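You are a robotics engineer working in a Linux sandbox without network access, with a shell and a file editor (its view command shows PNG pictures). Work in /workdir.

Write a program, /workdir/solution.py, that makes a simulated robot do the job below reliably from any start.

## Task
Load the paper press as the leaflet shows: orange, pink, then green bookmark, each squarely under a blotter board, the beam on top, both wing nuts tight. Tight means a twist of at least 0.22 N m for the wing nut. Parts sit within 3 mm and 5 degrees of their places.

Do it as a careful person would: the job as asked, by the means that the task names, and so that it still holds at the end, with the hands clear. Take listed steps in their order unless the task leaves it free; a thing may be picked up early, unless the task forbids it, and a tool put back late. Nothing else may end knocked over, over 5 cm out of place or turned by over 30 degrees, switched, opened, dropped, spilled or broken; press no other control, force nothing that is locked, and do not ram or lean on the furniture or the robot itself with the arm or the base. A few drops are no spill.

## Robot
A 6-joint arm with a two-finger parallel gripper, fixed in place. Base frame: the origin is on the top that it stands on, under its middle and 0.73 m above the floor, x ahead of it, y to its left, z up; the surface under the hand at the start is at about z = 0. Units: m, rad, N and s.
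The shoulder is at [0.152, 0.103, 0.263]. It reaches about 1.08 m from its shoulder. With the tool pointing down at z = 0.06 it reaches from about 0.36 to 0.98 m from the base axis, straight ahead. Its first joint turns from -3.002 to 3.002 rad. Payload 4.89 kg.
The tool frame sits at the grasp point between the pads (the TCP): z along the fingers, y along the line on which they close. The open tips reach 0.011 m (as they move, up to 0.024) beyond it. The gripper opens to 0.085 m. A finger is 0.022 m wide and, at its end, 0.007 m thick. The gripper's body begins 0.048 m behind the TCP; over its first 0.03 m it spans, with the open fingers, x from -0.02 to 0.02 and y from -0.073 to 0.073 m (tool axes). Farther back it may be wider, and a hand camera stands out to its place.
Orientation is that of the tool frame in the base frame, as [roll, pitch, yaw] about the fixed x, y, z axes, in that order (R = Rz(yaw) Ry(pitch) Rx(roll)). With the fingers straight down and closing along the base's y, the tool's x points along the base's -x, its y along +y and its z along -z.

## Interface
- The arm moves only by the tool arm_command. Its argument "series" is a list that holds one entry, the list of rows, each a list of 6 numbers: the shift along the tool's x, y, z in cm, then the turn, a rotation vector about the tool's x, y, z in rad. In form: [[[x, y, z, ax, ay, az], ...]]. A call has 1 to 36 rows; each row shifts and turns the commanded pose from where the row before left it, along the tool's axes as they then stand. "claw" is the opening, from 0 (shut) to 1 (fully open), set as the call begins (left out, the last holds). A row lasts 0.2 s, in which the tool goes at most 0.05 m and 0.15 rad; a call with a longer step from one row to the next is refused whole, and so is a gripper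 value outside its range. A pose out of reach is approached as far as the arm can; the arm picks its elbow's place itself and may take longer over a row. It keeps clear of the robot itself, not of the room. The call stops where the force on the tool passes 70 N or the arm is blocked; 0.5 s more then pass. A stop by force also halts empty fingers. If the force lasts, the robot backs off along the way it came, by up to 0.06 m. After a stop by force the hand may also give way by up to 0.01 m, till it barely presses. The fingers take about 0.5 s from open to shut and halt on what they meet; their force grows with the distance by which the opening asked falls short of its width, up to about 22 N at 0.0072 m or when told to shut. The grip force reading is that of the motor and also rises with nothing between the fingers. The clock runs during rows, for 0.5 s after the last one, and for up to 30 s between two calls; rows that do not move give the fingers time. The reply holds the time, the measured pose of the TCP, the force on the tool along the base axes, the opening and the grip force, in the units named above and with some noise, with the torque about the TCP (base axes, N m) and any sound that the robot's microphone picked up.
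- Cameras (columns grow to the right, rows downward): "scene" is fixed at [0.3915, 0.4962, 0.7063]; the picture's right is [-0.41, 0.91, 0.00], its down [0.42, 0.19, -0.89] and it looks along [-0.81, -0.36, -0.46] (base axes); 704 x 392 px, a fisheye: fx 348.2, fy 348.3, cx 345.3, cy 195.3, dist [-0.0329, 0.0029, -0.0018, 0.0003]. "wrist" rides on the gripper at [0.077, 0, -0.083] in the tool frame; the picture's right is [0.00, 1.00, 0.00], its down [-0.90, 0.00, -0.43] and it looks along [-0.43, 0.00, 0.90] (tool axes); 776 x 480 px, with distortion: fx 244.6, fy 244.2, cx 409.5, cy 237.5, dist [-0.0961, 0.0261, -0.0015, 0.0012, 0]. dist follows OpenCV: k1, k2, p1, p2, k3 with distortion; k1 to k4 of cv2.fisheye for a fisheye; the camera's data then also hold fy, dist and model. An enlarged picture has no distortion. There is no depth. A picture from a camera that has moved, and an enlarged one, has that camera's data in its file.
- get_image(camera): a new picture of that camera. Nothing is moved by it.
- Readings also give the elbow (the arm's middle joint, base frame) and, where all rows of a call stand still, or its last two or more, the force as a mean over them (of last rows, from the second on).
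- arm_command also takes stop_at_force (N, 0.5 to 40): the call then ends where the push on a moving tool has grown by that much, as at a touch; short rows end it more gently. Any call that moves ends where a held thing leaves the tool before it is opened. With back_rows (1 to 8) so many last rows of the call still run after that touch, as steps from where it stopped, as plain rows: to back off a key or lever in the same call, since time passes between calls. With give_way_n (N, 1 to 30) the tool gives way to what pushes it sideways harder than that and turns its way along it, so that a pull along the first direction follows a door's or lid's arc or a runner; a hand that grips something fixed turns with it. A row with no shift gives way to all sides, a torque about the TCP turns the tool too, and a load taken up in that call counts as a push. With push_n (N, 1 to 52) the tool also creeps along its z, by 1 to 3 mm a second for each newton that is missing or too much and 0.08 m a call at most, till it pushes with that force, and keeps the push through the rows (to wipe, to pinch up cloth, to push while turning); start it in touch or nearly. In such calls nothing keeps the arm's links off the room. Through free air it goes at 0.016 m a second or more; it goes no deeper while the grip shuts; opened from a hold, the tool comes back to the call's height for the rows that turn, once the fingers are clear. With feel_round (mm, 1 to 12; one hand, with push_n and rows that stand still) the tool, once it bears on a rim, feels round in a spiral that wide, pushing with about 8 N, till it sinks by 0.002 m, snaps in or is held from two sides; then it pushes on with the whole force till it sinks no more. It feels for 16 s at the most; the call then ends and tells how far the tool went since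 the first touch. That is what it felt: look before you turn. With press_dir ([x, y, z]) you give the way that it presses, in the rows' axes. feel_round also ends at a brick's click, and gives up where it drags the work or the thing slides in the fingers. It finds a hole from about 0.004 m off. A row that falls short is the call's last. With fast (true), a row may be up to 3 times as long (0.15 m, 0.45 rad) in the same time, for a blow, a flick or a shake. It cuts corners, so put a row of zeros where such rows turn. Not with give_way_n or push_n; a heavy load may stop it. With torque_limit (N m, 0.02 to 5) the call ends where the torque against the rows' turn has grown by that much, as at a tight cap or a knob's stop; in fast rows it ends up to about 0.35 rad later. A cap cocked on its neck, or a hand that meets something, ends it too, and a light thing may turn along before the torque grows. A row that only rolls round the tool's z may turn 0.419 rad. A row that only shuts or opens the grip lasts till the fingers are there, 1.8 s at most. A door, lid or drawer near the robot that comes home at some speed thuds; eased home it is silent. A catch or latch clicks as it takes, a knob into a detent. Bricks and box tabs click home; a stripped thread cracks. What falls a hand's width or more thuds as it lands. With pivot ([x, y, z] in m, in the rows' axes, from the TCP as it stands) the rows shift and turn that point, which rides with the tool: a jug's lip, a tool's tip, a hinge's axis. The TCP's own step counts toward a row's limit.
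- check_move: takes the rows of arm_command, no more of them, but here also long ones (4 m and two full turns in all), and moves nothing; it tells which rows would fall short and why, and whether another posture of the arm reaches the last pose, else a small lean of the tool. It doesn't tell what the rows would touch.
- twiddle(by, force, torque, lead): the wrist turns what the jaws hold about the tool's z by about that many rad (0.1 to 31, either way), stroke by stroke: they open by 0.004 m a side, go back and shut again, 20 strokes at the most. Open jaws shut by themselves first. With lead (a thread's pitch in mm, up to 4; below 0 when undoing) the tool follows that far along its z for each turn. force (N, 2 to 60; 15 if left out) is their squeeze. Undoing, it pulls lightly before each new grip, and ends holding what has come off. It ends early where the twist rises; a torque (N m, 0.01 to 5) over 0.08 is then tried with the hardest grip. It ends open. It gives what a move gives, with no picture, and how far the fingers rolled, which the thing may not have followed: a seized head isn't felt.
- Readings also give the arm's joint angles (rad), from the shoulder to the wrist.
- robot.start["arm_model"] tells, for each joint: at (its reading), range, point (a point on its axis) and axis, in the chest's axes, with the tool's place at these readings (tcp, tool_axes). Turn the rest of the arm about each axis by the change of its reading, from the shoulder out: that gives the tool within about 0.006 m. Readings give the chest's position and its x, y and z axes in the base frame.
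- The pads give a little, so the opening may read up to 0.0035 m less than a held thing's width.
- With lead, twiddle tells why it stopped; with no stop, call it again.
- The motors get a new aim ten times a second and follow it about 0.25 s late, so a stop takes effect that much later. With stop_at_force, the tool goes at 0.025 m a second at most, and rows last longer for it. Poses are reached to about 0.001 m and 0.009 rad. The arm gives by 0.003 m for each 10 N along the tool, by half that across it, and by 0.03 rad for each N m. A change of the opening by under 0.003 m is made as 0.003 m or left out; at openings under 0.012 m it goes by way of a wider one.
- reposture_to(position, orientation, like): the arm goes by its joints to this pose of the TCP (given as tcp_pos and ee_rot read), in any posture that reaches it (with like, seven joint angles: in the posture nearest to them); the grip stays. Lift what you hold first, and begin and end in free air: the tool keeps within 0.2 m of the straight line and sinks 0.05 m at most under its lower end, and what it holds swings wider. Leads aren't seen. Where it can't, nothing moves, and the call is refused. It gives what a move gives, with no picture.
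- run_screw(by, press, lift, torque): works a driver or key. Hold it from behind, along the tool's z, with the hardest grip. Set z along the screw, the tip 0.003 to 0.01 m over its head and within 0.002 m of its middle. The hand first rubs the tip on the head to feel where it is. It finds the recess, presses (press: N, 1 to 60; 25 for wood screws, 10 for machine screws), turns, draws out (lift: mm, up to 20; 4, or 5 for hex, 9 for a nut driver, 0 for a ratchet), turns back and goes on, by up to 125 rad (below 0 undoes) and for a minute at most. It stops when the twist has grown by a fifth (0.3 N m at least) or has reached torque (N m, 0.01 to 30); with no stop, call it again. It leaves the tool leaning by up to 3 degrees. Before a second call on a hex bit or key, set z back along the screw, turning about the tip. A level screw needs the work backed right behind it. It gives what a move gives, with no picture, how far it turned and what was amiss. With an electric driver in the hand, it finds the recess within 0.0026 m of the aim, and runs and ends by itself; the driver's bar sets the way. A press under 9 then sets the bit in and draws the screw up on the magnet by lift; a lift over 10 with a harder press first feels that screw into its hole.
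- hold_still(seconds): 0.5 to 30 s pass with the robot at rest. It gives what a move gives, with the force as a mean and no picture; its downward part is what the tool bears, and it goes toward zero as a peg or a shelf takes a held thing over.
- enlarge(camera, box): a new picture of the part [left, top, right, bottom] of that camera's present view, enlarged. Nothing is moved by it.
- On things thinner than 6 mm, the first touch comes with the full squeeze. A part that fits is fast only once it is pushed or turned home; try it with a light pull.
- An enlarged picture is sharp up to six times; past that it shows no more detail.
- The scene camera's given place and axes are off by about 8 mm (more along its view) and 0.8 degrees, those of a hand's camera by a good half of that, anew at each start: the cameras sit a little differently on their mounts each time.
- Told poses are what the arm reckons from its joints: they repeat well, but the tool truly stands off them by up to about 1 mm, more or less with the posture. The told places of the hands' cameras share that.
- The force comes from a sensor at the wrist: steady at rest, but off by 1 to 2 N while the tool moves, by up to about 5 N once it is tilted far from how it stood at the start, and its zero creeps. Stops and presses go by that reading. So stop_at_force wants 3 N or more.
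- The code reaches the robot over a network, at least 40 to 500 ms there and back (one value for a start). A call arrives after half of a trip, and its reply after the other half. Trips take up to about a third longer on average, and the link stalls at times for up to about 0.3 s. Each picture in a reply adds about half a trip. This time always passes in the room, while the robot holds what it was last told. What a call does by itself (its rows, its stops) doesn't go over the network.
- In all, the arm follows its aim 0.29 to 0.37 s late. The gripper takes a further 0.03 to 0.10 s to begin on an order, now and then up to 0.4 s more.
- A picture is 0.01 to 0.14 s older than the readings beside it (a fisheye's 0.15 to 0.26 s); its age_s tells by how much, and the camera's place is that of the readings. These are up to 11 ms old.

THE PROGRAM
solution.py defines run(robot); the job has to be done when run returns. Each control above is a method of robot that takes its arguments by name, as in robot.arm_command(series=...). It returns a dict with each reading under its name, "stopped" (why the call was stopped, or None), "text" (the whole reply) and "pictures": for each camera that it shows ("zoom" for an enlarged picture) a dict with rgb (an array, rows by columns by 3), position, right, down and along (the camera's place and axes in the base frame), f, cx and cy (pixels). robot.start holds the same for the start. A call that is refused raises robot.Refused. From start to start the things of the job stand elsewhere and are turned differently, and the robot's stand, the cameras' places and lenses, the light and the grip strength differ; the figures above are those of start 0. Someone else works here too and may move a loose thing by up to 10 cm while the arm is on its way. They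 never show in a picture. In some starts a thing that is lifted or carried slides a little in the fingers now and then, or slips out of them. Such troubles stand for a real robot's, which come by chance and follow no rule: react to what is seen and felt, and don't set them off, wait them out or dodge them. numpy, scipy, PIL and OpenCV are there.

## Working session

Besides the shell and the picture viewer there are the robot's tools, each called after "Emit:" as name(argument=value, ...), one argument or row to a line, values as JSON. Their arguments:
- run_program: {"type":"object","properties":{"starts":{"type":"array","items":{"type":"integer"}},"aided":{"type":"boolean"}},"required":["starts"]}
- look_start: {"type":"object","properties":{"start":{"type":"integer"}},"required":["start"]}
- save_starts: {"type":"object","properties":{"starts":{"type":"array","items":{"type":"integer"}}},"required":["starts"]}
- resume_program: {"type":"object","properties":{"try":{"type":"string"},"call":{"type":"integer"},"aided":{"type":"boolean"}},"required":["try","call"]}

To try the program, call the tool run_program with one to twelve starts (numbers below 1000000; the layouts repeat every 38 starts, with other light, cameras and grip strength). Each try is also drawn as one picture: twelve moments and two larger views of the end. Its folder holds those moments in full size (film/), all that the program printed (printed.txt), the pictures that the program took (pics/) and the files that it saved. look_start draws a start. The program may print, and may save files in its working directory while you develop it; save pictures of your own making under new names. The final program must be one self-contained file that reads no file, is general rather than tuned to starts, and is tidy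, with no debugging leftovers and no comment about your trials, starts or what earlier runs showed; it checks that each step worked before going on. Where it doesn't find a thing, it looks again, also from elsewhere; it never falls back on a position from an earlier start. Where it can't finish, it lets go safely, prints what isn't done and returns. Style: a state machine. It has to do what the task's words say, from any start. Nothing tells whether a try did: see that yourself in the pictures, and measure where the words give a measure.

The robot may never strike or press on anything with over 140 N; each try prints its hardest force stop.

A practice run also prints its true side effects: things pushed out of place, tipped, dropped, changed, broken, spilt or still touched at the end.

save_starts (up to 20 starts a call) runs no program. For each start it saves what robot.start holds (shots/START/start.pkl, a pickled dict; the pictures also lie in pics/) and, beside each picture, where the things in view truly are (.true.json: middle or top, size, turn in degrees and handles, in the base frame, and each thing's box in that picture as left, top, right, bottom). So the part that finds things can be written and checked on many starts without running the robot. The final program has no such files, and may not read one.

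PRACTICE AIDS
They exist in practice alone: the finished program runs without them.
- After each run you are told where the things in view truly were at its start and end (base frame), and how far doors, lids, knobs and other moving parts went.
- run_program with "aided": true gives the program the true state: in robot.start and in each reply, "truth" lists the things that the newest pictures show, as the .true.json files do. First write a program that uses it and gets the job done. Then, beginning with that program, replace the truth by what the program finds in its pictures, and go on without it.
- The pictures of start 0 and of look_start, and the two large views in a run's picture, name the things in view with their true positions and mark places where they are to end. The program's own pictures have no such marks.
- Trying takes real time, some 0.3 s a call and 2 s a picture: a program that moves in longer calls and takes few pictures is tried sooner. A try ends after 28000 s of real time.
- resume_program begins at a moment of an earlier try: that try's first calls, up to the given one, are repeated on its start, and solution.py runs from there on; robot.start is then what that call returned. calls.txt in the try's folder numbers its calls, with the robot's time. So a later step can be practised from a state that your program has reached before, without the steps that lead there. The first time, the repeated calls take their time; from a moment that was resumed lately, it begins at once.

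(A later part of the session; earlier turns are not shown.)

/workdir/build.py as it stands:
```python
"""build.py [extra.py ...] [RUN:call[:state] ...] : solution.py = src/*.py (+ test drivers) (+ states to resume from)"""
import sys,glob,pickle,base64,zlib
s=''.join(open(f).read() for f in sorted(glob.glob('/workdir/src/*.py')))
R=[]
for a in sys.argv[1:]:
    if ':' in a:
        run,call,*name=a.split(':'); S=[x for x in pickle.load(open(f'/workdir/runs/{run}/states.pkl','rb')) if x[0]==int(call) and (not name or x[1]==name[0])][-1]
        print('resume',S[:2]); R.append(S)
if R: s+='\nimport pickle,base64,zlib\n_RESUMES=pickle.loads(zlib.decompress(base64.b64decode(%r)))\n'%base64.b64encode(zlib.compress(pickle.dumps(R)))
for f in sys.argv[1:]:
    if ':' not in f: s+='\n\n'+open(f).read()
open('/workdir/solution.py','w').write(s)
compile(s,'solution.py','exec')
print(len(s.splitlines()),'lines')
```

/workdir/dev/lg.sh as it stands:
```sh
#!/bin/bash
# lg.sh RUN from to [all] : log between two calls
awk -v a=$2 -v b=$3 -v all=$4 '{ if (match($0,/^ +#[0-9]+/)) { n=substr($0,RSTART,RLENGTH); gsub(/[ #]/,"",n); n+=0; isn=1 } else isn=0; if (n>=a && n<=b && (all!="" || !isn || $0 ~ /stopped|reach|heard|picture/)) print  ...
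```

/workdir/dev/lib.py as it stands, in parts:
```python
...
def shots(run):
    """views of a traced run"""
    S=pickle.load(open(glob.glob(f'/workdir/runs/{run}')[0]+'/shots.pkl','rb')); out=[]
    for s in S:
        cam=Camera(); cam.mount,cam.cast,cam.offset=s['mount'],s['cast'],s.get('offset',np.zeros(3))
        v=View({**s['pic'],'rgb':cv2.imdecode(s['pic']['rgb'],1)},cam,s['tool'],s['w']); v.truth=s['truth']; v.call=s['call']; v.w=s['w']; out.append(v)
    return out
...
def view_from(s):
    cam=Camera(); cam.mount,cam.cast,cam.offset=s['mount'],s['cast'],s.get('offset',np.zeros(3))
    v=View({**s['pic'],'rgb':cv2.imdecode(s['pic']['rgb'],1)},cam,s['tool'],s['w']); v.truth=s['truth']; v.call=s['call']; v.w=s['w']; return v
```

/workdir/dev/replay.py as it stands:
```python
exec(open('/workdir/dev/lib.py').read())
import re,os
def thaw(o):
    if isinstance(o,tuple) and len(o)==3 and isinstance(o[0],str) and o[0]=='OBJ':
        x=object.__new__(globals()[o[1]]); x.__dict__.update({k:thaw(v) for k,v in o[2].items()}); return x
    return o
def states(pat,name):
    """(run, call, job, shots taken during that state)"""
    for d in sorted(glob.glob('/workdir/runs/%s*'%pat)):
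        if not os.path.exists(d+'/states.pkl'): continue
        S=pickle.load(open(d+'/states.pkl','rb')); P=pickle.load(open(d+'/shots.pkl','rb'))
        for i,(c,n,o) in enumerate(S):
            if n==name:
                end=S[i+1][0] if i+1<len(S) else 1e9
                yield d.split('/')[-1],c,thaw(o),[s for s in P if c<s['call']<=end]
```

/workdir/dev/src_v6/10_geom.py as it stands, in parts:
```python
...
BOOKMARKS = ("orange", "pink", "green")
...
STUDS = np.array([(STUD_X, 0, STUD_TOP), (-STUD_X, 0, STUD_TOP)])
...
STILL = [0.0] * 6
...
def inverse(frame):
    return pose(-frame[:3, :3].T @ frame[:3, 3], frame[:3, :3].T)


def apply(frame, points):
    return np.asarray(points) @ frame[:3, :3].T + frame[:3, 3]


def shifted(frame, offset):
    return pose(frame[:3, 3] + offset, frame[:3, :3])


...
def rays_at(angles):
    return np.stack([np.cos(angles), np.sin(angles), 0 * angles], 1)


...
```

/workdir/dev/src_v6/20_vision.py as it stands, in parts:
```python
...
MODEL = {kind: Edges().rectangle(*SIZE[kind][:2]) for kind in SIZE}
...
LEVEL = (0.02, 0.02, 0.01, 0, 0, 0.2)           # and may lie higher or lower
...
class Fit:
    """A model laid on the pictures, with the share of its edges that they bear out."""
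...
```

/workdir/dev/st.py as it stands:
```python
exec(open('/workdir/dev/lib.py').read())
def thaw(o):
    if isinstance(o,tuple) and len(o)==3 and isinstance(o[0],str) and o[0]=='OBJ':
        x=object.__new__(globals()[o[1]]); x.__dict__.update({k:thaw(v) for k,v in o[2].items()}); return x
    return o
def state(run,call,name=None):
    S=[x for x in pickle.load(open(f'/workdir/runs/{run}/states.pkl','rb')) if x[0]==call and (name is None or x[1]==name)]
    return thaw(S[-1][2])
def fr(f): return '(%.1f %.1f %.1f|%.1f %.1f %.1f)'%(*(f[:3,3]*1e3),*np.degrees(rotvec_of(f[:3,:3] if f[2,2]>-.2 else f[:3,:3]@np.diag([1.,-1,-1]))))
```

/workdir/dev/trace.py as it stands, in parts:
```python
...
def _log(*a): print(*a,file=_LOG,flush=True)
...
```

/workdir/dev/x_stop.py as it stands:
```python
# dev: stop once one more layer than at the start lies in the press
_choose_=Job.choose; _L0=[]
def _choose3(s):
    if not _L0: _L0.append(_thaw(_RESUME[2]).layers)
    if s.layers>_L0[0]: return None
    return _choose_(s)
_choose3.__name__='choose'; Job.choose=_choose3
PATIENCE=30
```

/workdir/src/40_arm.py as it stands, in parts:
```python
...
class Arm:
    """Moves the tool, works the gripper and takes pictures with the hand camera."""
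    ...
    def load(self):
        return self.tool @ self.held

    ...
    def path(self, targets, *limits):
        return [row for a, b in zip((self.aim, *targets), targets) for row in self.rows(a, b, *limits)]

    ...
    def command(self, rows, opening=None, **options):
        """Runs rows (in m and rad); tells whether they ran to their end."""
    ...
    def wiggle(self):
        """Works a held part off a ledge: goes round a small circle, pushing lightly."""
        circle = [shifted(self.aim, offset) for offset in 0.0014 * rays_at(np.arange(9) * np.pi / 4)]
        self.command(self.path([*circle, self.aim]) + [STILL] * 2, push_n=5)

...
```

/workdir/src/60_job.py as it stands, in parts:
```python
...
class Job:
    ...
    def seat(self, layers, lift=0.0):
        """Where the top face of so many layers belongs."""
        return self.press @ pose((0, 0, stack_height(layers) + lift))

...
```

Emit:
resume_program(
  try="047_start176",
  call=328,
  aided=true,
)

```text
start 176: the program ran to its end; ended at 563 s after 72 calls; force stops 0; side effects: none; picture: runs/053_start176/film.png
truly, at the start (base frame, m): press base middle [0.254, -0.546, 0.046], turned -87.0 degrees; orange bookmark middle [0.299, -0.278, 0.017], turned -86.0 degrees; blotter board middle [0.233, -0.805, 0.02], turned -90.0 degrees; pink bookmark middle [0.381, -0.272, 0.017], turned -86.0 degrees; blotter board middle [0.315, -0.805, 0.02], turned -90.0 degrees; green bookmark middle [0.217, -0.284, 0.017], turned -86.0 degrees; blotter board middle [0.397, -0.806, 0.02], turned -90.0 degrees; press beam middle [0.415, -0.53, 0.017], turned -90.0 degrees; wing nut middle [0.356, -0.648, 0.017], turned -97.0 degrees; wing nut middle [0.149, -0.434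, 0.009], turned 1.0 degrees; beam rest middle [0.385, -0.53, 0.008], turned -90.0 degrees; blotter rest middle [0.315, -0.805, 0.008], turned -90.0 degrees; press leaflet middle [0.566, -0.556, 0.133], turned -90.0 degrees; bookmark rest middle [0.299, -0.278, 0.008], turned -86.0 degrees
truly, at the end (base frame, m): press base middle [0.254, -0.546, 0.046], turned -87.0 degrees; orange bookmark middle [0.255, -0.546, 0.031], turned -87.0 degrees; blotter board middle [0.253, -0.545, 0.036], turned -87.0 degrees; pink bookmark middle [0.15, -0.551, 0.001], turned -86.0 degrees; blotter board middle [0.315, -0.805, 0.02], turned -90.0 degrees; green bookmark middle [0.217, -0.284, 0.017], turned -86.0 degrees; blotter board middle [0.397, -0.806, 0.02], turned -90.0 degrees; press beam middle [0.418, -0.53, 0.017], turned -90.0 degrees; wing nut middle [0.06, -0.521, 0.011], turned 180.0 degrees; wing nut middle [0.149, -0.434, 0.009], turned 1.0 degrees; beam rest middle [0.385, -0.53, 0.008], turned -90.0 degrees; press leaflet middle [0.566, -0.556, 0.133], turned -90.0 degrees; bookmark rest middle [0.299, -0.278, 0.008], turned -86.0 degrees; blotter rest middle [0.315, -0.805, 0.008], turned -90.0 degrees
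Setback: the held part slipped out of the fingers
Setback: the fingers came down on something at the beam
Setback: the fingers came down on something at the beam
Setback: the fingers came down on something at the beam
Setback: the fingers came down on something at the beam
Setback: the fingers came down on something at the beam
Setback: the fingers came down on something at the beam
Not done: lay the beam, put a wing nut on its stud, put a wing nut on its stud, tighten the wing nuts
```

Emit:
resume_program(
  try="047_start179",
  call=253,
  aided=true,
)

```text
start 179: the program ran to its end; ended at 386 s after 17 calls; force stops 0; side effects: none; picture: runs/054_start179/film.png
truly, at the start (base frame, m): press base middle [0.249, -0.551, 0.046], turned -97.0 degrees; orange bookmark middle [0.317, -0.288, 0.017], turned -89.0 degrees; blotter board middle [0.21, -0.835, 0.02], turned -82.0 degrees; pink bookmark middle [0.399, -0.287, 0.017], turned -89.0 degrees; blotter board middle [0.291, -0.824, 0.02], turned -82.0 degrees; green bookmark middle [0.235, -0.289, 0.017], turned -89.0 degrees; blotter board middle [0.372, -0.813, 0.02], turned -82.0 degrees; press beam middle [0.415, -0.53, 0.017], turned -90.0 degrees; wing nut middle [0.349, -0.409, 0.017], turned -153.0 degrees; wing nut middle [0.355, -0.624, 0.017], turned -21.0 degrees; bookmark rest middle [0.317, -0.288, 0.008], turned -89.0 degrees; press leaflet middle [0.566, -0.538, 0.133], turned -93.0 degrees; beam rest middle [0.385, -0.53, 0.008], turned -90.0 degrees; orange t-shirt middle [0.301, 0.053, 0.036], its own corners (two of the hem, then the upper outer ends) [[0.305, -0.026, 0.005], [0.297, 0.046, 0.005], [0.399, 0.102, 0.005], [0.224, -0.002, 0.005]],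 the middle of its top edge [0.324, 0.137, 0.009], 21% lying open; shirt basket middle [0.31, 0.05, 0.043], turned 0.0 degrees
truly, at the end (base frame, m): press base middle [0.249, -0.551, 0.046], turned -97.0 degrees; blotter board middle [0.25, -0.551, 0.036], turned -97.0 degrees; blotter board middle [0.249, -0.552, 0.046], turned -97.0 degrees; blotter board middle [0.249, -0.551, 0.056], turned -98.0 degrees; press beam middle [0.25, -0.551, 0.069], turned -97.0 degrees; wing nut middle [0.061, -0.52, 0.011], turned -179.0 degrees; wing nut middle [0.059, -0.606, 0.011], turned -163.0 degrees; beam rest middle [0.388, -0.531, 0.008], turned -89.0 degrees; blotter rest middle [0.291, -0.824, 0.008], turned -82.0 degrees; press leaflet middle [0.566, -0.538, 0.133], turned -93.0 degrees; bookmark rest middle [0.317, -0.288, 0.008], turned -89.0 degrees
```

```bash
cd /workdir && dev/lg.sh 053_start176 328 365 a | head -120; echo; dev/lg.sh 054_start179 250 300 a
```

```text
 #254 t363.6 (247.6 -551.6 123.3|0.2 -0.4 82.6) w43.9 g22.2 F[ 0.4 -0.1 -0.9] Tz0.020 q6 0.22 
 #255 picture 0
 < measure_held 0.0012 (0.6 -0.4 10.1|0.2 -0.3 0.3) (0.1s)
 #256 t364.8 (248.7 -551.9 123.4|0.2 -0.4 83.1) w43.9 g21.8 F[ 0.4 -0.5 -1.1] Tz0.020 q6 0.22 
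 #257 picture 1
 < measure_held 0.0001 (0.6 -0.4 10.1|0.2 -0.3 0.3) (0.1s)
 < align None  (0.2s)
 #258 t366.9 (248.5 -552.1 113.6|0.2 -0.4 83.0) w43.9 g21.4 F[-0.4 -0.3 -0.8] Tz-0.030 q6 0.22 
 #259 picture 2
 < measure_held 0.0003 (0.6 -0.4 10.0|0.2 -0.4 0.3) (0.3s)
 < thread_part None  (0.5s)
 #260 t369.6 (248.5 -551.4 92.4|0.1 -0.3 82.9) w43.9 g21.2 F[ 0.6  0.  -0.1] Tz0.020 q6 0.22 stopped in row 8: FORCE
 #261 t372.6 (248.7 -551.9 91.1|0.1 -0.1 82.8) w43.9 g21.7 F[-0.2  0.3  3.2] Tz-0.070 q6 0.22
 #262 t373.6 (248.6 -551.9 91.4|0.2 -0.2 82.8) w43.9 g21.9 F[-0.1 -0.4  1.3] Tz-0.040 q6 0.22 stopped in row 2: FORCE
 #263 t376.6 (248.7 -552.0 91.1|0.1 -0.1 82.8) w43.9 g21.2 F[-0.2  0.8  5.1] Tz-0.110 q6 0.22
 #264 t377.7 (248.8 -551.7 90.6|0.3 -0.4 82.8) w43.9 g21.9 F[ 0.6 -0.3  0.3] Tz0.030 q6 0.22 stopped in row 3: FORCE
 #265 t380.8 (248.7 -552.1 86.2|0.3 -0.4 82.7) w43.9 g21.9 F[ 0.  -0.7  2.3] Tz-0.030 q6 0.23
 #266 t381.8 (248.7 -552.0 86.1|0.3 -0.4 82.7) w43.9 g21.8 F[-0.1 -0.8  3.1] Tz-0.010 q6 0.23 
 #267 t382.6 (248.7 -552.0 86.1|0.3 -0.4 82.7) w43.9 g21.5 F[ 0.  -0.6  3.3] Tz-0.010 q6 0.23 
 #268 t384.9 (248.7 -551.9 86.2|0.3 -0.4 82.7) w58.4 g0.1 F[ 0.2 -0.6  0.3] Tz0.030 q6 0.22
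 < lay_part check_layer  (0.6s)
== STATE check_layer at call 268
> check_layer
 #269 t386.1 (246.0 -567.7 164.4|-0.3 0.3 82.7) w70.4 g0.1 F[ 0.  -0.7 -0.4] Tz0.000 q6 0.22 
 #270 picture 3
 < check_press View (248.4 -551.2 29.6|0.0 0.0 82.7) (0.1s)
 < is_outlined True  (0.0s)
 < is_seated True  (0.0s)
 < check_layer count_layer  (0.1s)
> count_layer
 < count_layer choose  (0.0s)
```

View /workdir/runs/053_start176/film.png

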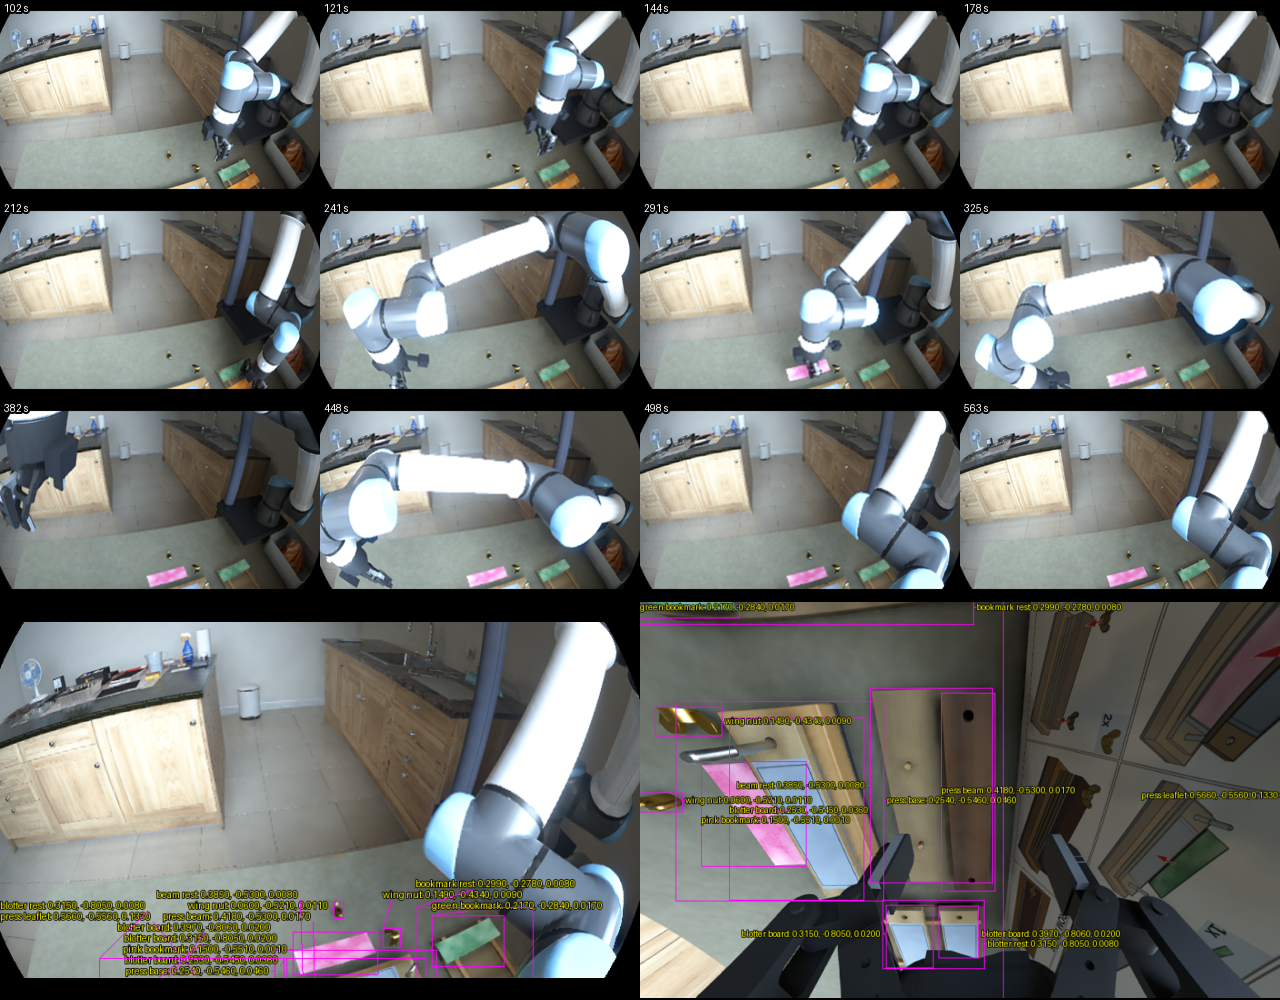

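```bash
cd /workdir && head -c 9000 runs/053_start176/log.txt | sed 's/the force on the tool changed by as much as was asked.*/FORCE/' | cut -c1-180
```

```text
== STATE lay_part at call 253
> lay_part
> thread_part
> align 0.0360 [0. 0. 0.] (388.5 -569.6 131.4|0.2 -0.4 82.6) (247.9 -551.4 131.4|-0.1 -0.3 82.7)
      #254 t471.9 (198.8 -875.3 161.1|8.2 -0.3 159.1) w0.0 g21.3 F[ 0.9 -0.2  0.6] Tz0.020 q6 -1.18 
  ! align SETBACK the held part slipped out of the fingers
  ! thread_part SETBACK the held part slipped out of the fingers
  ! lay_part SETBACK the held part slipped out of the fingers
== STATE recover at call 254
> recover
> release
      #255 t473.6 (198.8 -875.4 161.6|8.2 -0.1 159.1) w51.9 g0.0 F[0.8 0.  0.5] Tz0.020 q6 -1.18 mean force: [0.9, 0.04, 0.39]
      #256 t475.1 (199.0 -875.8 201.9|8.2 -0.1 159.1) w51.9 g0.1 F[ 1.1 -0.3 -0.5] Tz0.000 q6 -1.18 
  < release None  (0.0s)
  < recover choose  (0.0s)
== STATE find_part at call 256
> find_part
> inspect beam (197.7 -874.7 12.0|0.0 0.0 159.3)
      #257 t476.5 (198.7 -869.5 140.1|0.2 -0.2 159.3) w60.1 g0.0 F[0.2 0.2 0.8] Tz0.010 q6 -1.20 
      #258 picture 0
      #259 t477.8 (215.0 -864.1 140.0|0.2 -0.1 159.3) w60.1 g0.0 F[-0.2  0.   0.4] Tz0.010 q6 -1.18 
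      #260 picture 1
      #261 picture 2
  < find_parts []  (4.6s)
  < inspect None  (5.2s)
      #262 t486.0 (329.9 -530.7 330.5|-35.2 -0.4 -176.5) w85.1 g0.0 F[ 1.  -0.8 -0.4] Tz-0.030 q6 -1.15 
      #263 picture 3
  < find_parts [(413.4 -518.6 27.9|0.0 0.0 89.5)]  (4.2s)
> inspect beam (413.4 -518.6 27.9|0.0 0.0 89.5)
      #264 t494.3 (395.2 -531.2 143.0|0.2 0.2 89.6) w60.1 g0.1 F[0.2 0.1 0.7] Tz0.020 q6 0.36 
      #265 picture 4
      #266 t495.7 (431.5 -532.9 142.6|0.2 0.2 89.6) w60.1 g0.1 F[0.  0.  0.5] Tz0.000 q6 0.41 
      #267 picture 5
  < inspect (422.5 -523.2 27.3|-1.0 -1.3 90.0)  (0.5s)
  < find_part take_part  (10.0s)
== STATE take_part at call 267
> take_part
> takes_two (422.3 -523.2 36.2|-1.0 -1.3 90.0)
  < takes_two False  (0.0s)
> takes_two (422.3 -521.5 36.7|-4.6 2.3 89.9)
  < takes_two False  (0.0s)
> takes_two (422.3 -519.7 37.1|-8.2 5.9 89.7)
  < takes_two False  (0.0s)
> takes_two (422.3 -526.7 37.0|6.2 -8.5 89.9)
  < takes_two False  (0.0s)
> takes_two (422.3 -498.2 36.3|-1.0 -1.3 90.0)
  < takes_two False  (0.0s)
> takes_two (422.3 -548.2 36.1|-1.0 -1.3 90.0)
  < takes_two False  (0.0s)
> takes_two (422.3 -496.5 36.8|-4.6 2.3 89.9)
  < takes_two False  (0.0s)
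> takes_two (422.3 -546.5 36.6|-4.6 2.3 89.9)
  < takes_two False  (0.0s)
> takes_two (422.3 -516.8 37.3|-14.4 12.2 89.1)
  < takes_two False  (0.0s)
> takes_two (422.3 -529.7 37.3|12.6 -14.7 89.5)
  < takes_two False  (0.0s)
> takes_two (422.3 -494.7 37.1|-8.2 5.9 89.7)
  < takes_two False  (0.0s)
> takes_two (422.3 -544.7 37.0|-8.2 5.9 89.7)
  < takes_two False  (0.0s)
> takes_two (422.3 -501.7 37.1|6.2 -8.5 89.9)
  < takes_two False  (0.0s)
> takes_two (422.3 -551.7 37.0|6.2 -8.5 89.9)
  < takes_two False  (0.0s)
> takes_two (422.3 -491.8 37.4|-14.4 12.2 89.1)
  < takes_two False  (0.0s)
> takes_two (422.3 -541.8 37.2|-14.4 12.2 89.1)
  < takes_two False  (0.0s)
> takes_two (422.3 -504.7 37.4|12.6 -14.7 89.5)
  < takes_two False  (0.0s)
> takes_two (422.3 -554.7 37.2|12.6 -14.7 89.5)
  < takes_two False  (0.0s)
> takes_two (422.3 -523.2 36.2|1.3 -1.0 -90.0)
  < takes_two False  (0.0s)
> takes_two (422.3 -525.0 36.7|4.9 2.6 -89.8)
  < takes_two False  (0.0s)
> takes_two (422.3 -526.7 37.0|8.5 6.2 -89.6)
  < takes_two False  (0.0s)
> takes_two (422.3 -519.7 37.1|-5.9 -8.2 -89.9)
  < takes_two False  (0.0s)
> takes_two (422.3 -548.2 36.1|1.3 -1.0 -90.0)
  < takes_two False  (0.0s)
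> takes_two (422.3 -498.2 36.3|1.3 -1.0 -90.0)
  < takes_two False  (0.0s)
> takes_two (422.3 -550.0 36.6|4.9 2.6 -89.8)
  < takes_two False  (0.0s)
> takes_two (422.3 -500.0 36.8|4.9 2.6 -89.8)
  < takes_two False  (0.0s)
> takes_two (422.3 -529.7 37.3|14.7 12.5 -89.0)
  < takes_two False  (0.0s)
> takes_two (422.3 -516.8 37.3|-12.2 -14.4 -89.5)
  < takes_two False  (0.0s)
> takes_two (422.3 -551.7 37.0|8.5 6.2 -89.6)
  < takes_two False  (0.0s)
> takes_two (422.3 -501.7 37.1|8.5 6.2 -89.6)
  < takes_two False  (0.0s)
> takes_two (422.3 -544.7 37.0|-5.9 -8.2 -89.9)
  < takes_two False  (0.0s)
> takes_two (422.3 -494.7 37.1|-5.9 -8.2 -89.9)
  < takes_two False  (0.0s)
> takes_two (422.3 -554.7 37.2|14.7 12.5 -89.0)
  < takes_two False  (0.0s)
> takes_two (422.3 -504.7 37.4|14.7 12.5 -89.0)
  < takes_two False  (0.0s)
> takes_two (422.3 -541.8 37.2|-12.2 -14.4 -89.5)
  < takes_two False  (0.0s)
> takes_two (422.3 -491.8 37.4|-12.2 -14.4 -89.5)
  < takes_two False  (0.0s)
      #269 t497.6 (421.7 -525.3 136.5|-1.1 -1.3 89.7) w53.9 g0.0 F[ 0.5  0.3 -0.4] Tz0.000 q6 0.39 
      #270 t499.4 (421.6 -522.9 61.3|-1.0 -1.4 90.2) w53.9 g0.1 F[-0.3  0.1  0.2] Tz0.000 q6 0.38 
      #271 t501.3 (421.8 -522.9 46.4|-1.0 -1.2 90.2) w54.3 g0.1 F[-0.4  0.   1. ] Tz0.000 q6 0.38 stopped in row 6: FORCE
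  ! take_part SETBACK the fingers came down on something at the beam
== STATE recover at call 271
> recover
> release
      #272 t503.2 (421.8 -522.9 46.4|-1.0 -1.2 90.2) w66.4 g0.0 F[0.2 0.2 0.1] Tz0.000 q6 0.38 mean force: [0.06, 0.28, 0.35]
      #273 t504.8 (421.7 -522.4 86.8|-1.0 -1.2 90.2) w66.4 g0.1 F[ 0.2 -0.2 -0.7] Tz-0.020 q6 0.38 
  < release None  (0.0s)
  < recover choose  (0.0s)
== STATE find_part at call 273
> find_part
> inspect beam (422.5 -523.2 27.3|-1.0 -1.3 90.0)
      #274 t506.1 (404.6 -535.5 141.5|0.2 -0.1 89.7) w60.5 g0.0 F[ 0.2  0.4 -0.5] Tz-0.010 q6 0.36 
      #275 picture 6
      #276 t507.4 (439.8 -536.7 142.1|0.2 -0.1 90.1) w60.5 g0.1 F[0.1 0.3 0.2] Tz0.000 q6 0.41 
      #277 picture 7
  < inspect (422.7 -523.6 27.2|-1.0 -1.3 90.1)  (0.2s)
  < find_part take_part  (0.2s)
== STATE take_part at call 277
> take_part
> takes_two (422.5 -523.6 36.2|-1.0 -1.3 90.1)
  < takes_two False  (0.0s)
> takes_two (422.5 -521.8 36.7|-4.6 2.3 90.0)
  < takes_two False  (0.0s)
> takes_two (422.5 -520.1 37.0|-8.2 5.9 89.7)
  < takes_two False  (0.0s)
> takes_two (422.5 -527.1 37.0|6.3 -8.5 90.0)
  < takes_two False  (0.0s)
> takes_two (422.5 -498.6 36.3|-1.0 -1.3 90.1)
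  < takes_two False  (0.0s)
> takes_two (422.5 -548.6 36.1|-1.0 -1.3 90.1)
  < takes_two False  (0.0s)
> takes_two (422.5 -496.8 36.8|-4.6 2.3 90.0)
  < takes_two False  (0.0s)
> takes_two (422.5 -546.8 36.6|-4.6 2.3 90.0)
  < takes_two False  (0.0s)
> takes_two (422.5 -517.1 37.3|-14.4 12.2 89.1)
  < takes_two False  (0.0s)
> takes_two (422.5 -530.1 37.2|12.6 -14.7 89.5)
  < takes_two False  (0.0s)
> takes_two (422.5 -495.1 37.1|-8.2 5.9 89.7)
  < takes_two False  (0.0s)
> takes_two (422.5 -545.1 36.9|-8.2 5.9 89.7)
  < takes_two False  (0.0s)
> takes_two (422.5 -502.1 37.1|6.3 -8.5 90.0)
  < takes_two False  (0.0s)
> takes_two (422.5 -552.1 36.9|6.3 -8.5 90.0)
  < takes_two False  (0.0s)
> takes_two (422.5 -492.1 37.4|-14.4 12.2 89.1)
  < takes_two False  (0.0s)
> takes_two (422.5 -542.1 37.2|-14.4 12.2 89.1)
  < takes_two False  (0.0s)
> takes_two (422.5 -505.1 37.3|12.6 -14.7 89.5)
  < takes_two False  (0.0s)
> takes_two (422.5 -555.1 37.2|12.6 -14.7 89.5)
  < takes_two False  (0.0s)
> takes_two (422.5 -523.6 36.2|1.3 -1.0 -89.9)
  < takes_two False  (0.0s)
> takes_two (422.5 -525.3 36.7|4.9 2.6 -89.8)
  < takes_two False  (0.0s)
> takes_two (422.5 -527.1 37.0|8.5 6.2 -89.6)
  < takes_two False  (0.0s)
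> takes_two (422.5 -520.1 37.0|-5.9 -8.2 -89.8)
  < takes_two False  (0.0s)
> takes_two (422.5 -548.6 36.1|1.3 -1.0 -89.9)
  < takes_two False  (0.0s)
> takes_two (422.5 -498.6 36.3|1.3 -1.0 -89.9)
  < takes_two False  (0.0s)
> takes_two (422.5 -550.3 36.6|4.9 2.6 -89.8)
  < takes_two False  (0.0s)
> takes_two (422.5 -500.3 36.7|4.9 2.6 -89.8)
  < takes_two False  (0.0s)
> takes_two (422.5 -530.1 37.2|14.7 12.5 -89.0)
  < takes_two False  (0.0s)
> takes_two (422.5 -517.1 37.3|-12.2 -14.5 -89.4)
  < takes_two False  (0.0s)
> takes_two (422.5 -552.1 36.9|8.5 6.2 -89.6)
  < takes_two False  (0.0s)
> takes_two (422.5 -502.1 37.1|8.5 6.2 -89.6)
  < takes_two False  (0.0s)
> takes_two (422.5 -545.1 36.9|-5.9 -8.2 -89.8)
  < takes_two False  (0.0s)
> takes_two (422.5 -495.1 37.1|-5.9 -8.2 -89.8)
  < takes_two False  (0.0s)
> takes_two (422.5 -555.1 37.2|14.7 12.5 -89.0)
  < takes_two False  (0.0s)
> takes_two (422.5 -505.1 37.3|14.7 12.5 -89.0)
  < takes_two False  (0.0s)
> takes_two (422.5 -542.1 37.2|-12.2 -14.5 -89.4)
  < takes_two False  (0.0s)
> takes_two (422.5 -492.1 37.4|-12.2 -14.5 -89.4)
  < takes_two False  (0.0s)
      #279 t509.3 (421.9 -514.9 137.1|-8.1 5.6 89.9) w54.3 g0.1 F[ 0.4 -0.6  0.2] Tz-0.020 q6 0.41 
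      #280 t511.0 (421.8 -516.6 61.5|-8.3 6.0 89.4) w54.3 g0.0 F[-0.3  0.7  0.6] Tz0.000 q6 0.42 
      #281 t512.9 (422.3 -519.2 47.4|-8.3 6.0 89.4) w54.3 g0.1 F[-0.1  0.2  0.4] Tz0.000 q6 0.41 stopped in row 6: FORCE
  ! take_part SETBACK the fingers came down on something at the beam
== S
```

```bash
cd /workdir && tail -22 runs/054_start179/calls.txt | cut -c1-150; cat > dev/x_wig.py <<'EOF'
def _wig(s):
    c=s.aim
    for r in (0.0014,0.0025):
        for off in r*rays_at(np.arange(5)*np.pi/2):
            t=shifted(c,off); t[2,3]=s.aim[2,3]
            _log('aim',off*1e3)
            s.command(s.path([t])+[STILL],push_n=5)
            _log('   torque',s.torque)
            if s.tool[2,3]<0.088: return
Arm.wiggle=_wig
EOF
python build.py 047_start179:253 dev/trace.py dev/x_stop.py dev/x_wig.py
```

```text
249 358.9 s enlarge
250 359.0 s check_move
251 361.3 s arm_command
252 361.3 s enlarge
253 361.5 s enlarge
254 363.6 s arm_command
255 363.6 s enlarge
256 364.8 s arm_command
257 364.8 s enlarge
258 366.9 s arm_command
259 367.0 s enlarge
260 369.6 s arm_command
261 372.6 s arm_command
262 373.6 s arm_command
263 376.6 s arm_command
264 377.7 s arm_command
265 380.8 s arm_command
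266 381.8 s arm_command
267 382.6 s arm_command
268 384.9 s arm_command
269 386.1 s arm_command
270 386.2 s enlarge
resume (253, 'lay_part')
2134 lines
```

Emit:
resume_program(
  try="047_start179",
  call=253,
  aided=true,
)

```text
start 179: the program ran to its end; ended at 385 s after 22 calls; force stops 0; side effects: none; picture: runs/055_start179/film.png
truly, at the start (base frame, m): press base middle [0.249, -0.551, 0.046], turned -97.0 degrees; orange bookmark middle [0.317, -0.288, 0.017], turned -89.0 degrees; blotter board middle [0.21, -0.835, 0.02], turned -82.0 degrees; pink bookmark middle [0.399, -0.287, 0.017], turned -89.0 degrees; blotter board middle [0.291, -0.824, 0.02], turned -82.0 degrees; green bookmark middle [0.235, -0.289, 0.017], turned -89.0 degrees; blotter board middle [0.372, -0.813, 0.02], turned -82.0 degrees; press beam middle [0.415, -0.53, 0.017], turned -90.0 degrees; wing nut middle [0.349, -0.409, 0.017], turned -153.0 degrees; wing nut middle [0.355, -0.624, 0.017], turned -21.0 degrees; bookmark rest middle [0.317, -0.288, 0.008], turned -89.0 degrees; press leaflet middle [0.566, -0.538, 0.133], turned -93.0 degrees; beam rest middle [0.385, -0.53, 0.008], turned -90.0 degrees; orange t-shirt middle [0.301, 0.053, 0.036], its own corners (two of the hem, then the upper outer ends) [[0.305, -0.026, 0.005], [0.297, 0.046, 0.005], [0.399, 0.102, 0.005], [0.224, -0.002, 0.005]], the middle of its top edge [0.324, 0.137, 0.009], 21% lying open; shirt basket middle [0.31, 0.05, 0.043], turned 0.0 degrees
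truly, at the end (base frame, m): press base middle [0.249, -0.551, 0.046], turned -97.0 degrees; blotter board middle [0.25, -0.551, 0.036], turned -97.0 degrees; blotter board middle [0.249, -0.552, 0.046], turned -97.0 degrees; blotter board middle [0.249, -0.551, 0.056], turned -97.0 degrees; press beam middle [0.249, -0.55, 0.069], turned -97.0 degrees; wing nut middle [0.061, -0.52, 0.011], turned -179.0 degrees; wing nut middle [0.059, -0.606, 0.011], turned -163.0 degrees; beam rest middle [0.388, -0.531, 0.008], turned -89.0 degrees; blotter rest middle [0.291, -0.824, 0.008], turned -82.0 degrees; press leaflet middle [0.566, -0.538, 0.133], turned -93.0 degrees; bookmark rest middle [0.317, -0.288, 0.008], turned -89.0 degrees
```

```bash
cd /workdir && sed 's/the force on the tool changed by as much as was asked.*/FORCE/' runs/055_start179/log.txt | cut -c1-150
```

```text
== STATE lay_part at call 253
> lay_part
> thread_part
> align 0.0360 [0. 0. 0.] (388.5 -569.6 131.4|0.2 -0.4 82.6) (247.9 -551.4 131.4|-0.1 -0.3 82.7)
      #254 t363.6 (247.8 -551.7 123.5|0.2 -0.4 82.6) w43.9 g21.8 F[ 0.6 -0.3 -1. ] Tz0.030 q6 0.22 
      #255 picture 0
  < measure_held 0.0010 (0.6 -0.3 10.1|0.2 -0.3 0.3) (0.1s)
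      #256 t364.8 (248.7 -552.2 123.1|0.2 -0.4 83.1) w43.9 g21.2 F[ 0.5 -0.3 -1.4] Tz0.020 q6 0.22 
      #257 t365.8 (248.8 -552.2 123.7|0.2 -0.4 83.1) w43.9 g22.5 F[ 0.6  0.  -1.4] Tz0.020 q6 0.22 
      #258 picture 1
  < measure_held 0.0001 (0.6 -0.3 10.1|0.2 -0.3 0.3) (0.6s)
  < align None  (0.7s)
      #259 t368.3 (248.2 -551.9 113.8|0.2 -0.4 83.0) w43.9 g21.6 F[ 0.6 -0.6 -0.9] Tz-0.020 q6 0.22 
      #260 picture 2
  < measure_held 0.0003 (0.6 -0.2 10.1|0.2 -0.4 0.2) (0.6s)
  < thread_part None  (1.3s)
      #261 t371.1 (248.3 -551.1 91.5|0.0 -0.2 83.0) w43.9 g21.0 F[ 0.5 -1.9 -0.2] Tz0.020 q6 0.22 stopped in row 8: FORCE
aim [1.4 0.  0. ]
      #262 t372.1 (248.9 -551.4 91.4|0.0 0.0 82.7) w43.9 g21.9 F[-2.1 -2.   1.4] Tz-0.130 q6 0.23 
   torque [ 0.15  0.08 -0.13]
aim [0.  1.4 0. ]
      #263 t373.1 (248.6 -551.3 91.2|-0.2 0.0 82.8) w43.9 g21.6 F[-0.4 -6.2  3.2] Tz-0.060 q6 0.22 
   torque [ 0.2   0.1  -0.06]
aim [-1.4  0.   0. ]
      #264 t374.2 (248.1 -551.3 91.3|-0.2 -0.1 83.2) w43.9 g21.6 F[ 2.2 -4.3  3.7] Tz0.100 q6 0.21 
   torque [0.14 0.05 0.1 ]
aim [-0.  -1.4  0. ]
      #265 t375.2 (247.9 -551.2 90.9|-0.1 -0.1 83.1) w43.9 g22.4 F[ 0.9 -3.7  3.3] Tz0.060 q6 0.22 
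   torque [0.22 0.04 0.06]
aim [ 1.4 -0.   0. ]
      #266 t376.2 (248.7 -551.4 90.1|0.2 -0.3 82.7) w43.9 g21.8 F[-2.  -4.6  2.2] Tz-0.150 q6 0.22 
   torque [ 0.11  0.18 -0.15]
aim [2.5 0.  0. ]
      #267 t377.3 (249.0 -551.5 89.9|0.4 -0.3 82.6) w43.9 g22.0 F[-7.1 -2.   4.6] Tz-0.170 q6 0.23 
   torque [ 0.07  0.2  -0.17]
aim [0.  2.5 0. ]
      #268 t378.3 (249.0 -551.2 89.9|0.0 -0.2 82.7) w43.9 g21.9 F[-4.7 -9.6  2.9] Tz-0.120 q6 0.23 
   torque [ 0.06  0.14 -0.12]
aim [-2.5  0.   0. ]
      #269 t379.3 (247.7 -550.9 89.7|-0.3 -0.3 83.2) w43.9 g22.0 F[ 1.6 -8.8  4.7] Tz0.110 q6 0.21 
   torque [-0.05  0.02  0.11]
aim [-0.  -2.5  0. ]
      #270 t380.4 (247.7 -550.6 87.8|0.2 -0.8 82.9) w43.9 g21.9 F[-1.1 -3.   2.8] Tz-0.040 q6 0.22 
   torque [ 0.18  0.01 -0.04]
      #271 t381.5 (247.9 -550.6 86.4|0.4 -0.9 83.0) w43.9 g21.5 F[ 1.  -0.8  2.2] Tz0.020 q6 0.21 stopped in row 2: FORCE
      #272 t382.3 (247.9 -550.5 86.5|0.5 -0.9 83.0) w43.9 g21.8 F[ 0.1 -0.5  1. ] Tz0.020 q6 0.21 
      #273 t383.8 (247.9 -550.5 86.5|0.5 -0.9 83.0) w58.4 g0.2 F[ 0.5 -0.7  0.6] Tz0.020 q6 0.21 mean force: [0.49, -0.46, 0.57]
  < lay_part check_layer  (1.4s)
== STATE check_layer at call 273
> check_layer
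      #274 t385.0 (245.9 -568.9 164.9|0.1 -0.3 83.0) w70.4 g0.0 F[ 0.7 -0.1  0.2] Tz0.000 q6 0.21 
      #275 picture 3
  < check_press View (248.2 -551.2 29.6|0.0 0.0 82.7) (0.1s)
  < is_outlined True  (0.0s)
  < is_seated True  (0.0s)
  < check_layer count_layer  (0.1s)
> count_layer
  < count_layer choose  (0.0s)
```

```bash
cd /workdir && sed -i 's/for offset in 0.0014 \* rays_at(np.arange(9) \* np.pi \/ 4)/for offset in 0.0025 * rays_at(np.arange(9) * np.pi \/ 4)/' src/40_arm.py && grep -n "0.0025 \* rays" src/40_arm.py && python build.py 047_start179:253 047_start185:274 047_start170:324 dev/trace.py dev/x_stop.py
```

```text
166:        circle = [shifted(self.aim, offset) for offset in 0.0025 * rays_at(np.arange(9) * np.pi / 4)]
resume (253, 'lay_part')
resume (274, 'lay_part')
resume (324, 'lay_part')
2122 lines
```

Emit:
resume_program(
  try="047_start179",
  call=253,
  aided=true,
)

```text
start 179: the program ran to its end; ended at 377 s after 13 calls; force stops 0; side effects: none; picture: runs/056_start179/film.png
truly, at the start (base frame, m): press base middle [0.249, -0.551, 0.046], turned -97.0 degrees; orange bookmark middle [0.317, -0.288, 0.017], turned -89.0 degrees; blotter board middle [0.21, -0.835, 0.02], turned -82.0 degrees; pink bookmark middle [0.399, -0.287, 0.017], turned -89.0 degrees; blotter board middle [0.291, -0.824, 0.02], turned -82.0 degrees; green bookmark middle [0.235, -0.289, 0.017], turned -89.0 degrees; blotter board middle [0.372, -0.813, 0.02], turned -82.0 degrees; press beam middle [0.415, -0.53, 0.017], turned -90.0 degrees; wing nut middle [0.349, -0.409, 0.017], turned -153.0 degrees; wing nut middle [0.355, -0.624, 0.017], turned -21.0 degrees; bookmark rest middle [0.317, -0.288, 0.008], turned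 -89.0 degrees; press leaflet middle [0.566, -0.538, 0.133], turned -93.0 degrees; beam rest middle [0.385, -0.53, 0.008], turned -90.0 degrees; orange t-shirt middle [0.301, 0.053, 0.036], its own corners (two of the hem, then the upper outer ends) [[0.305, -0.026, 0.005], [0.297, 0.046, 0.005], [0.399, 0.102, 0.005], [0.224, -0.002, 0.005]], the middle of its top edge [0.324, 0.137, 0.009], 21% lying open; shirt basket middle [0.31, 0.05, 0.043], turned 0.0 degrees
truly, at the end (base frame, m): press base middle [0.249, -0.551, 0.046], turned -97.0 degrees; blotter board middle [0.25, -0.551, 0.036], turned -97.0 degrees; blotter board middle [0.249, -0.552, 0.046], turned -97.0 degrees; blotter board middle [0.248, -0.551, 0.056], turned -98.0 degrees; press beam middle [0.249, -0.552, 0.069], turned -97.0 degrees; wing nut middle [0.061, -0.52, 0.011], turned -179.0 degrees; wing nut middle [0.059, -0.606, 0.011], turned -163.0 degrees; beam rest middle [0.388, -0.531, 0.008], turned -89.0 degrees; blotter rest middle [0.291, -0.824, 0.008], turned -82.0 degrees; press leaflet middle [0.566, -0.538, 0.133], turned -93.0 degrees; bookmark rest middle [0.317, -0.288, 0.008], turned -89.0 degrees
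```

Emit:
resume_program(
  try="047_start185",
  call=274,
  aided=true,
)

```text
start 185: the program ran to its end; ended at 447 s after 13 calls; force stops 0; side effects: none; picture: runs/057_start185/film.png
truly, at the start (base frame, m): press base middle [0.245, -0.53, 0.046], turned -90.0 degrees; orange bookmark middle [0.299, -0.274, 0.017], turned -90.0 degrees; blotter board middle [0.214, -0.833, 0.02], turned -82.0 degrees; pink bookmark middle [0.381, -0.274, 0.017], turned -90.0 degrees; blotter board middle [0.295, -0.822, 0.02], turned -82.0 degrees; green bookmark middle [0.217, -0.275, 0.017], turned -90.0 degrees; blotter board middle [0.376, -0.81, 0.02], turned -82.0 degrees; press beam middle [0.415, -0.53, 0.017], turned -90.0 degrees; wing nut middle [0.155, -0.439, 0.009], turned -146.0 degrees; wing nut middle [0.324, -0.411, 0.009], turned 91.0 degrees
truly, at the end (base frame, m): press base middle [0.245, -0.53, 0.046], turned -90.0 degrees; blotter board middle [0.246, -0.53, 0.036], turned -90.0 degrees; blotter board middle [0.246, -0.53, 0.046], turned -90.0 degrees; blotter board middle [0.246, -0.529, 0.056], turned -90.0 degrees; press beam middle [0.246, -0.53, 0.069], turned -90.0 degrees; wing nut middle [0.06, -0.603, 0.011], turned -179.0 degrees; wing nut middle [0.06, -0.528, 0.011], turned 131.0 degrees; beam rest middle [0.387, -0.532, 0.008], turned -90.0 degrees; blotter rest middle [0.295, -0.822, 0.008], turned -82.0 degrees; bookmark rest middle [0.299, -0.274, 0.008], turned -90.0 degrees; press leaflet middle [0.566, -0.542, 0.133], turned -89.0 degrees
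```

```bash
cd /workdir && for r in 056_start179 057_start185; do sed 's/the force on the tool changed by as much as was asked.*/FORCE/' runs/$r/log.txt | cut -c1-150 | sed -n '/< thread_part/,$p'; done
```

```text
  < thread_part None  (0.7s)
      #260 t369.6 (248.7 -551.5 91.8|0.0 -0.2 82.9) w43.9 g21.6 F[ 0.5 -0.1 -0.3] Tz0.000 q6 0.22 stopped in row 8: FORCE
      #261 t372.6 (248.8 -551.4 87.0|0.2 -0.4 82.7) w43.9 g21.7 F[ 0.  -0.2  2.4] Tz-0.070 q6 0.22 mean force: [-0.5, -0.83, 2.32]
      #262 t373.7 (248.4 -552.2 86.3|0.1 -0.3 82.9) w43.9 g21.7 F[ 0.1 -0.3  2.9] Tz-0.020 q6 0.22 
      #263 t374.5 (248.4 -552.1 86.4|0.1 -0.3 82.9) w43.9 g21.6 F[ 0.3 -0.3  0.8] Tz-0.010 q6 0.22 
      #264 t375.9 (248.7 -551.9 85.6|-0.0 0.2 82.9) w58.4 g0.0 F[ 0.9 -0.2  0. ] Tz0.030 q6 0.22 mean force: [0.71, -0.27, 0.14]
  < lay_part check_layer  (0.7s)
== STATE check_layer at call 264
> check_layer
      #265 t377.2 (246.3 -568.6 164.7|-0.0 0.2 82.9) w70.4 g0.2 F[ 0.6 -0.4 -0.1] Tz0.000 q6 0.22 
      #266 picture 3
  < check_press View (248.2 -551.4 29.6|0.0 0.0 82.7) (0.1s)
  < is_outlined True  (0.0s)
  < is_seated True  (0.0s)
  < check_layer count_layer  (0.1s)
> count_layer
  < count_layer choose  (0.0s)
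  < thread_part None  (0.2s)
      #281 t438.3 (245.8 -531.0 97.5|0.3 -1.1 90.3) w43.9 g27.9 F[-0.5 -0.2 -2. ] Tz-0.070 q6 0.09 stopped in row 6: FORCE
      #282 t441.5 (246.1 -531.0 88.1|0.3 -1.0 90.2) w43.9 g27.6 F[ 0.7  0.5 -1.7] Tz0.020 q6 0.09 mean force: [-0.52, 0.44, -1.17]
      #283 t442.6 (246.1 -530.2 85.7|0.5 -1.0 90.2) w43.9 g27.6 F[ 0.6 -0.2  2.3] Tz0.000 q6 0.09 
      #284 t443.6 (246.2 -530.1 85.8|0.6 -0.9 90.1) w43.9 g27.9 F[-1.9  0.3  1.1] Tz0.000 q6 0.09 
      #285 t445.2 (246.2 -530.0 85.8|0.3 -0.5 90.1) w58.3 g0.1 F[ 1.2  0.  -0.8] Tz0.020 q6 0.09 mean force: [0.83, 0.15, -0.39]
  < lay_part check_layer  (0.2s)
== STATE check_layer at call 285
> check_layer
      #286 t446.6 (246.0 -548.1 165.2|-0.1 -0.1 90.2) w70.3 g0.0 F[ 1.1 -0.1 -0.6] Tz0.000 q6 0.09 
      #287 picture 2
  < check_press View (245.5 -530.0 29.8|0.0 0.0 90.1) (0.1s)
  < is_outlined True  (0.0s)
  < is_seated True  (0.1s)
  < check_layer count_layer  (0.1s)
> count_layer
  < count_layer choose  (0.0s)
```

```bash
cd /workdir && cat dev/t_reg.py; cat > dev/t_tilt.py <<'EOF'
exec(open('/workdir/dev/st.py').read())
from multiprocessing import Pool
PITCHED=(0.02,0.02,0.01,0,0.1,0.2)
def one(d):
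    run=d.split('/')[-1]; out=[]
    try: ST=pickle.load(open(d+'/states.pkl','rb')); SH=pickle.load(open(d+'/shots.pkl','rb'))
    except Exception: return out
    for i,(call,name,fz) in enumerate(ST[:-1]):
        if name!='check_layer': continue
        J=thaw(fz); J2=thaw(ST[i+1][2])
        if J.kind in BOOKMARKS or J2.layers==J.layers: continue
        s=[s for s in SH if call<s['call']<=ST[i+1][0]][-1]; v=view_from(s); seat=J2.seat(J2.layers)
        r=[]
        for fr_,re in ((LEVEL,(3,1.5,1)),(PITCHED,(3,3,1.5,1)),(PITCHED,(5,3,3,1.5,1))):
            f=Fit([v],MODEL[J.kind],seat,fr_,re); h=apply(inverse(seat)@f.frame,STUDS*(1,1,0))[:,2]*1e3
            r.append('%5.1f %5.1f s%.2f'%(*h,f.score))
        out.append((run,call,J.kind,' | '.join(r)))
    return out
R=sum(Pool(4).map(one,sorted(glob.glob('/workdir/runs/04[247]_*'))),[])
import re
for r in R:
    v=[abs(float(x)) for x in re.findall(r'(?<![s\d.])-?\d+\.\d(?!\d)',r[3])]
    if max(v)>3.5: print(*r)
print(len(R))
EOF
python dev/t_tilt.py
```

```text
exec(open('/workdir/dev/replay.py').read())
from multiprocessing import Pool
TR=sys.argv.pop(1)=="1"
def one(pat):
  R=[]
  for name in ('check_layer','carry_part'):
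   for run,c,job,P in states(pat,name):
    if not P or job.layers>6 or not P[0]['truth'] or not hasattr(job.arm,'held'): continue
    v=view_from(P[0]); merit=1
    if name=='check_layer':
        f=job.fit_press(v,job.press); job.press=f.frame; merit=PressEdges.merit(f); n=job.layers+1
        verdict=job.is_seated(v,n,0.002 if job.kind in BOOKMARKS else 0.003,TR)
    else:
        n=job.layers; v.hide(around(v.tool@job.arm.held,job.kind,0.002)); verdict=job.is_outlined(v,n,0.003)
    kind=('base',*STACK)[n]; seat=job.seat(n)
    tb=truth(v.truth,'base'); tk=truth(v.truth,kind)
    if not tb: continue
    t=same_way_round(min(tk,key=lambda t:apart(t,tb[0])+5*abs(t[2,3]-seat[2,3])),seat[:3,0]) if tk else None
    e=change_between(same_way_round(tb[0],seat[:3,0]),t) if t is not None else np.full(6,9.)
    dz=t[2,3]-seat[2,3] if t is not None else 9
    ok=np.linalg.norm(e[:2])<0.0026 and abs(e[5])<0.06 and abs(dz)<0.003
    R.append((name,run,c,kind,bool(ok),bool(verdict),np.round([e[0]*1e3,e[1]*1e3,np.degrees(e[5]),dz*1e3],1),round(merit,2),round(Fit([v],MODEL[kind],seat,LYING,(3,1.5,1)).score,2)))
  return R
with Pool(2) as p: R=sum(p.map(one,sys.argv[1:]),[])
print(len(R))
for r in R:
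    if r[4]!=r[5] or r[7]<0.7 or (r[4] and r[8]<0.58) or (not r[4] and r[8]>0.38 and r[3] not in BOOKMARKS): print(*r)
042_start41 274 beam  -2.9  -2.9 s0.75 |  -4.0   0.2 s0.86 |  -4.0   0.2 s0.86
042_start42 282 beam  -3.3  -3.3 s0.73 |  -4.0  -0.2 s0.80 |  -4.0  -0.3 s0.78
042_start56 409 beam  -3.9  -3.9 s0.72 |  -4.6   0.5 s0.86 |  -4.6   0.5 s0.86
042_start60 269 beam  -0.8  -0.8 s0.70 |  -3.8   0.1 s0.76 |  -3.9   3.2 s0.68
042_start68 263 beam  -1.2  -1.2 s0.81 |  -3.6  -0.2 s0.88 |  -3.6  -0.2 s0.88
042_start70 388 beam  -3.9  -3.9 s0.76 |  -4.4   0.8 s0.72 |  -4.4   0.8 s0.72
042_start73 321 beam  -3.0  -3.0 s0.74 |  -3.7   0.2 s0.76 |  -3.7   0.2 s0.76
042_start75 400 beam  -3.3  -3.3 s0.76 |  -3.6  -0.3 s0.95 |  -3.6  -0.3 s0.93
044_start116 269 beam  -1.0  -1.0 s0.83 |  -3.6  -0.3 s0.74 |  -4.0  -0.3 s0.77
044_start120 263 beam  -3.5  -3.5 s0.75 |  -4.0  -0.4 s0.85 |  -4.0  -0.3 s0.86
044_start124 260 beam  -3.2  -3.2 s0.76 |  -4.3  -0.0 s0.86 |  -4.2  -0.0 s0.86
044_start129 270 beam  -3.5  -3.5 s0.73 |  -4.9   0.1 s0.79 |  -4.9   0.1 s0.80
044_start130 316 beam  -0.7  -0.7 s0.66 |  -3.7   0.4 s0.78 |  -3.7   0.3 s0.78
044_start49 271 beam  -3.2  -3.2 s0.66 |  -4.7   0.4 s0.77 |  -4.7   0.4 s0.77
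044_start64 271 beam  -3.6  -3.6 s0.72 |  -5.0   0.8 s0.84 |  -5.0   0.8 s0.84
047_start155 257 beam  -3.2  -3.2 s0.69 |  -5.7   0.4 s0.82 |  -5.7   0.4 s0.82
047_start164 262 beam  -2.8  -2.8 s0.69 |  -4.2   0.4 s0.82 |  -4.2   0.4 s0.80
047_start167 287 beam  -3.2  -3.2 s0.73 |  -4.2   0.2 s0.86 |  -4.1   0.2 s0.86
047_start170 339 beam  -3.6  -3.6 s0.72 |  -4.4   0.4 s0.85 |  -4.4   0.4 s0.85
047_start176 340 beam  -1.0  -1.0 s0.54 |  -1.8   7.3 s0.81 |  -1.8   7.4 s0.81
047_start179 266 beam  -0.3  -0.3 s0.60 |  -1.8   8.6 s0.80 |  -1.9  10.8 s0.86
047_start185 289 beam   3.9   3.9 s0.69 |   6.6   0.9 s0.93 |   6.6   0.9 s0.93
135
```

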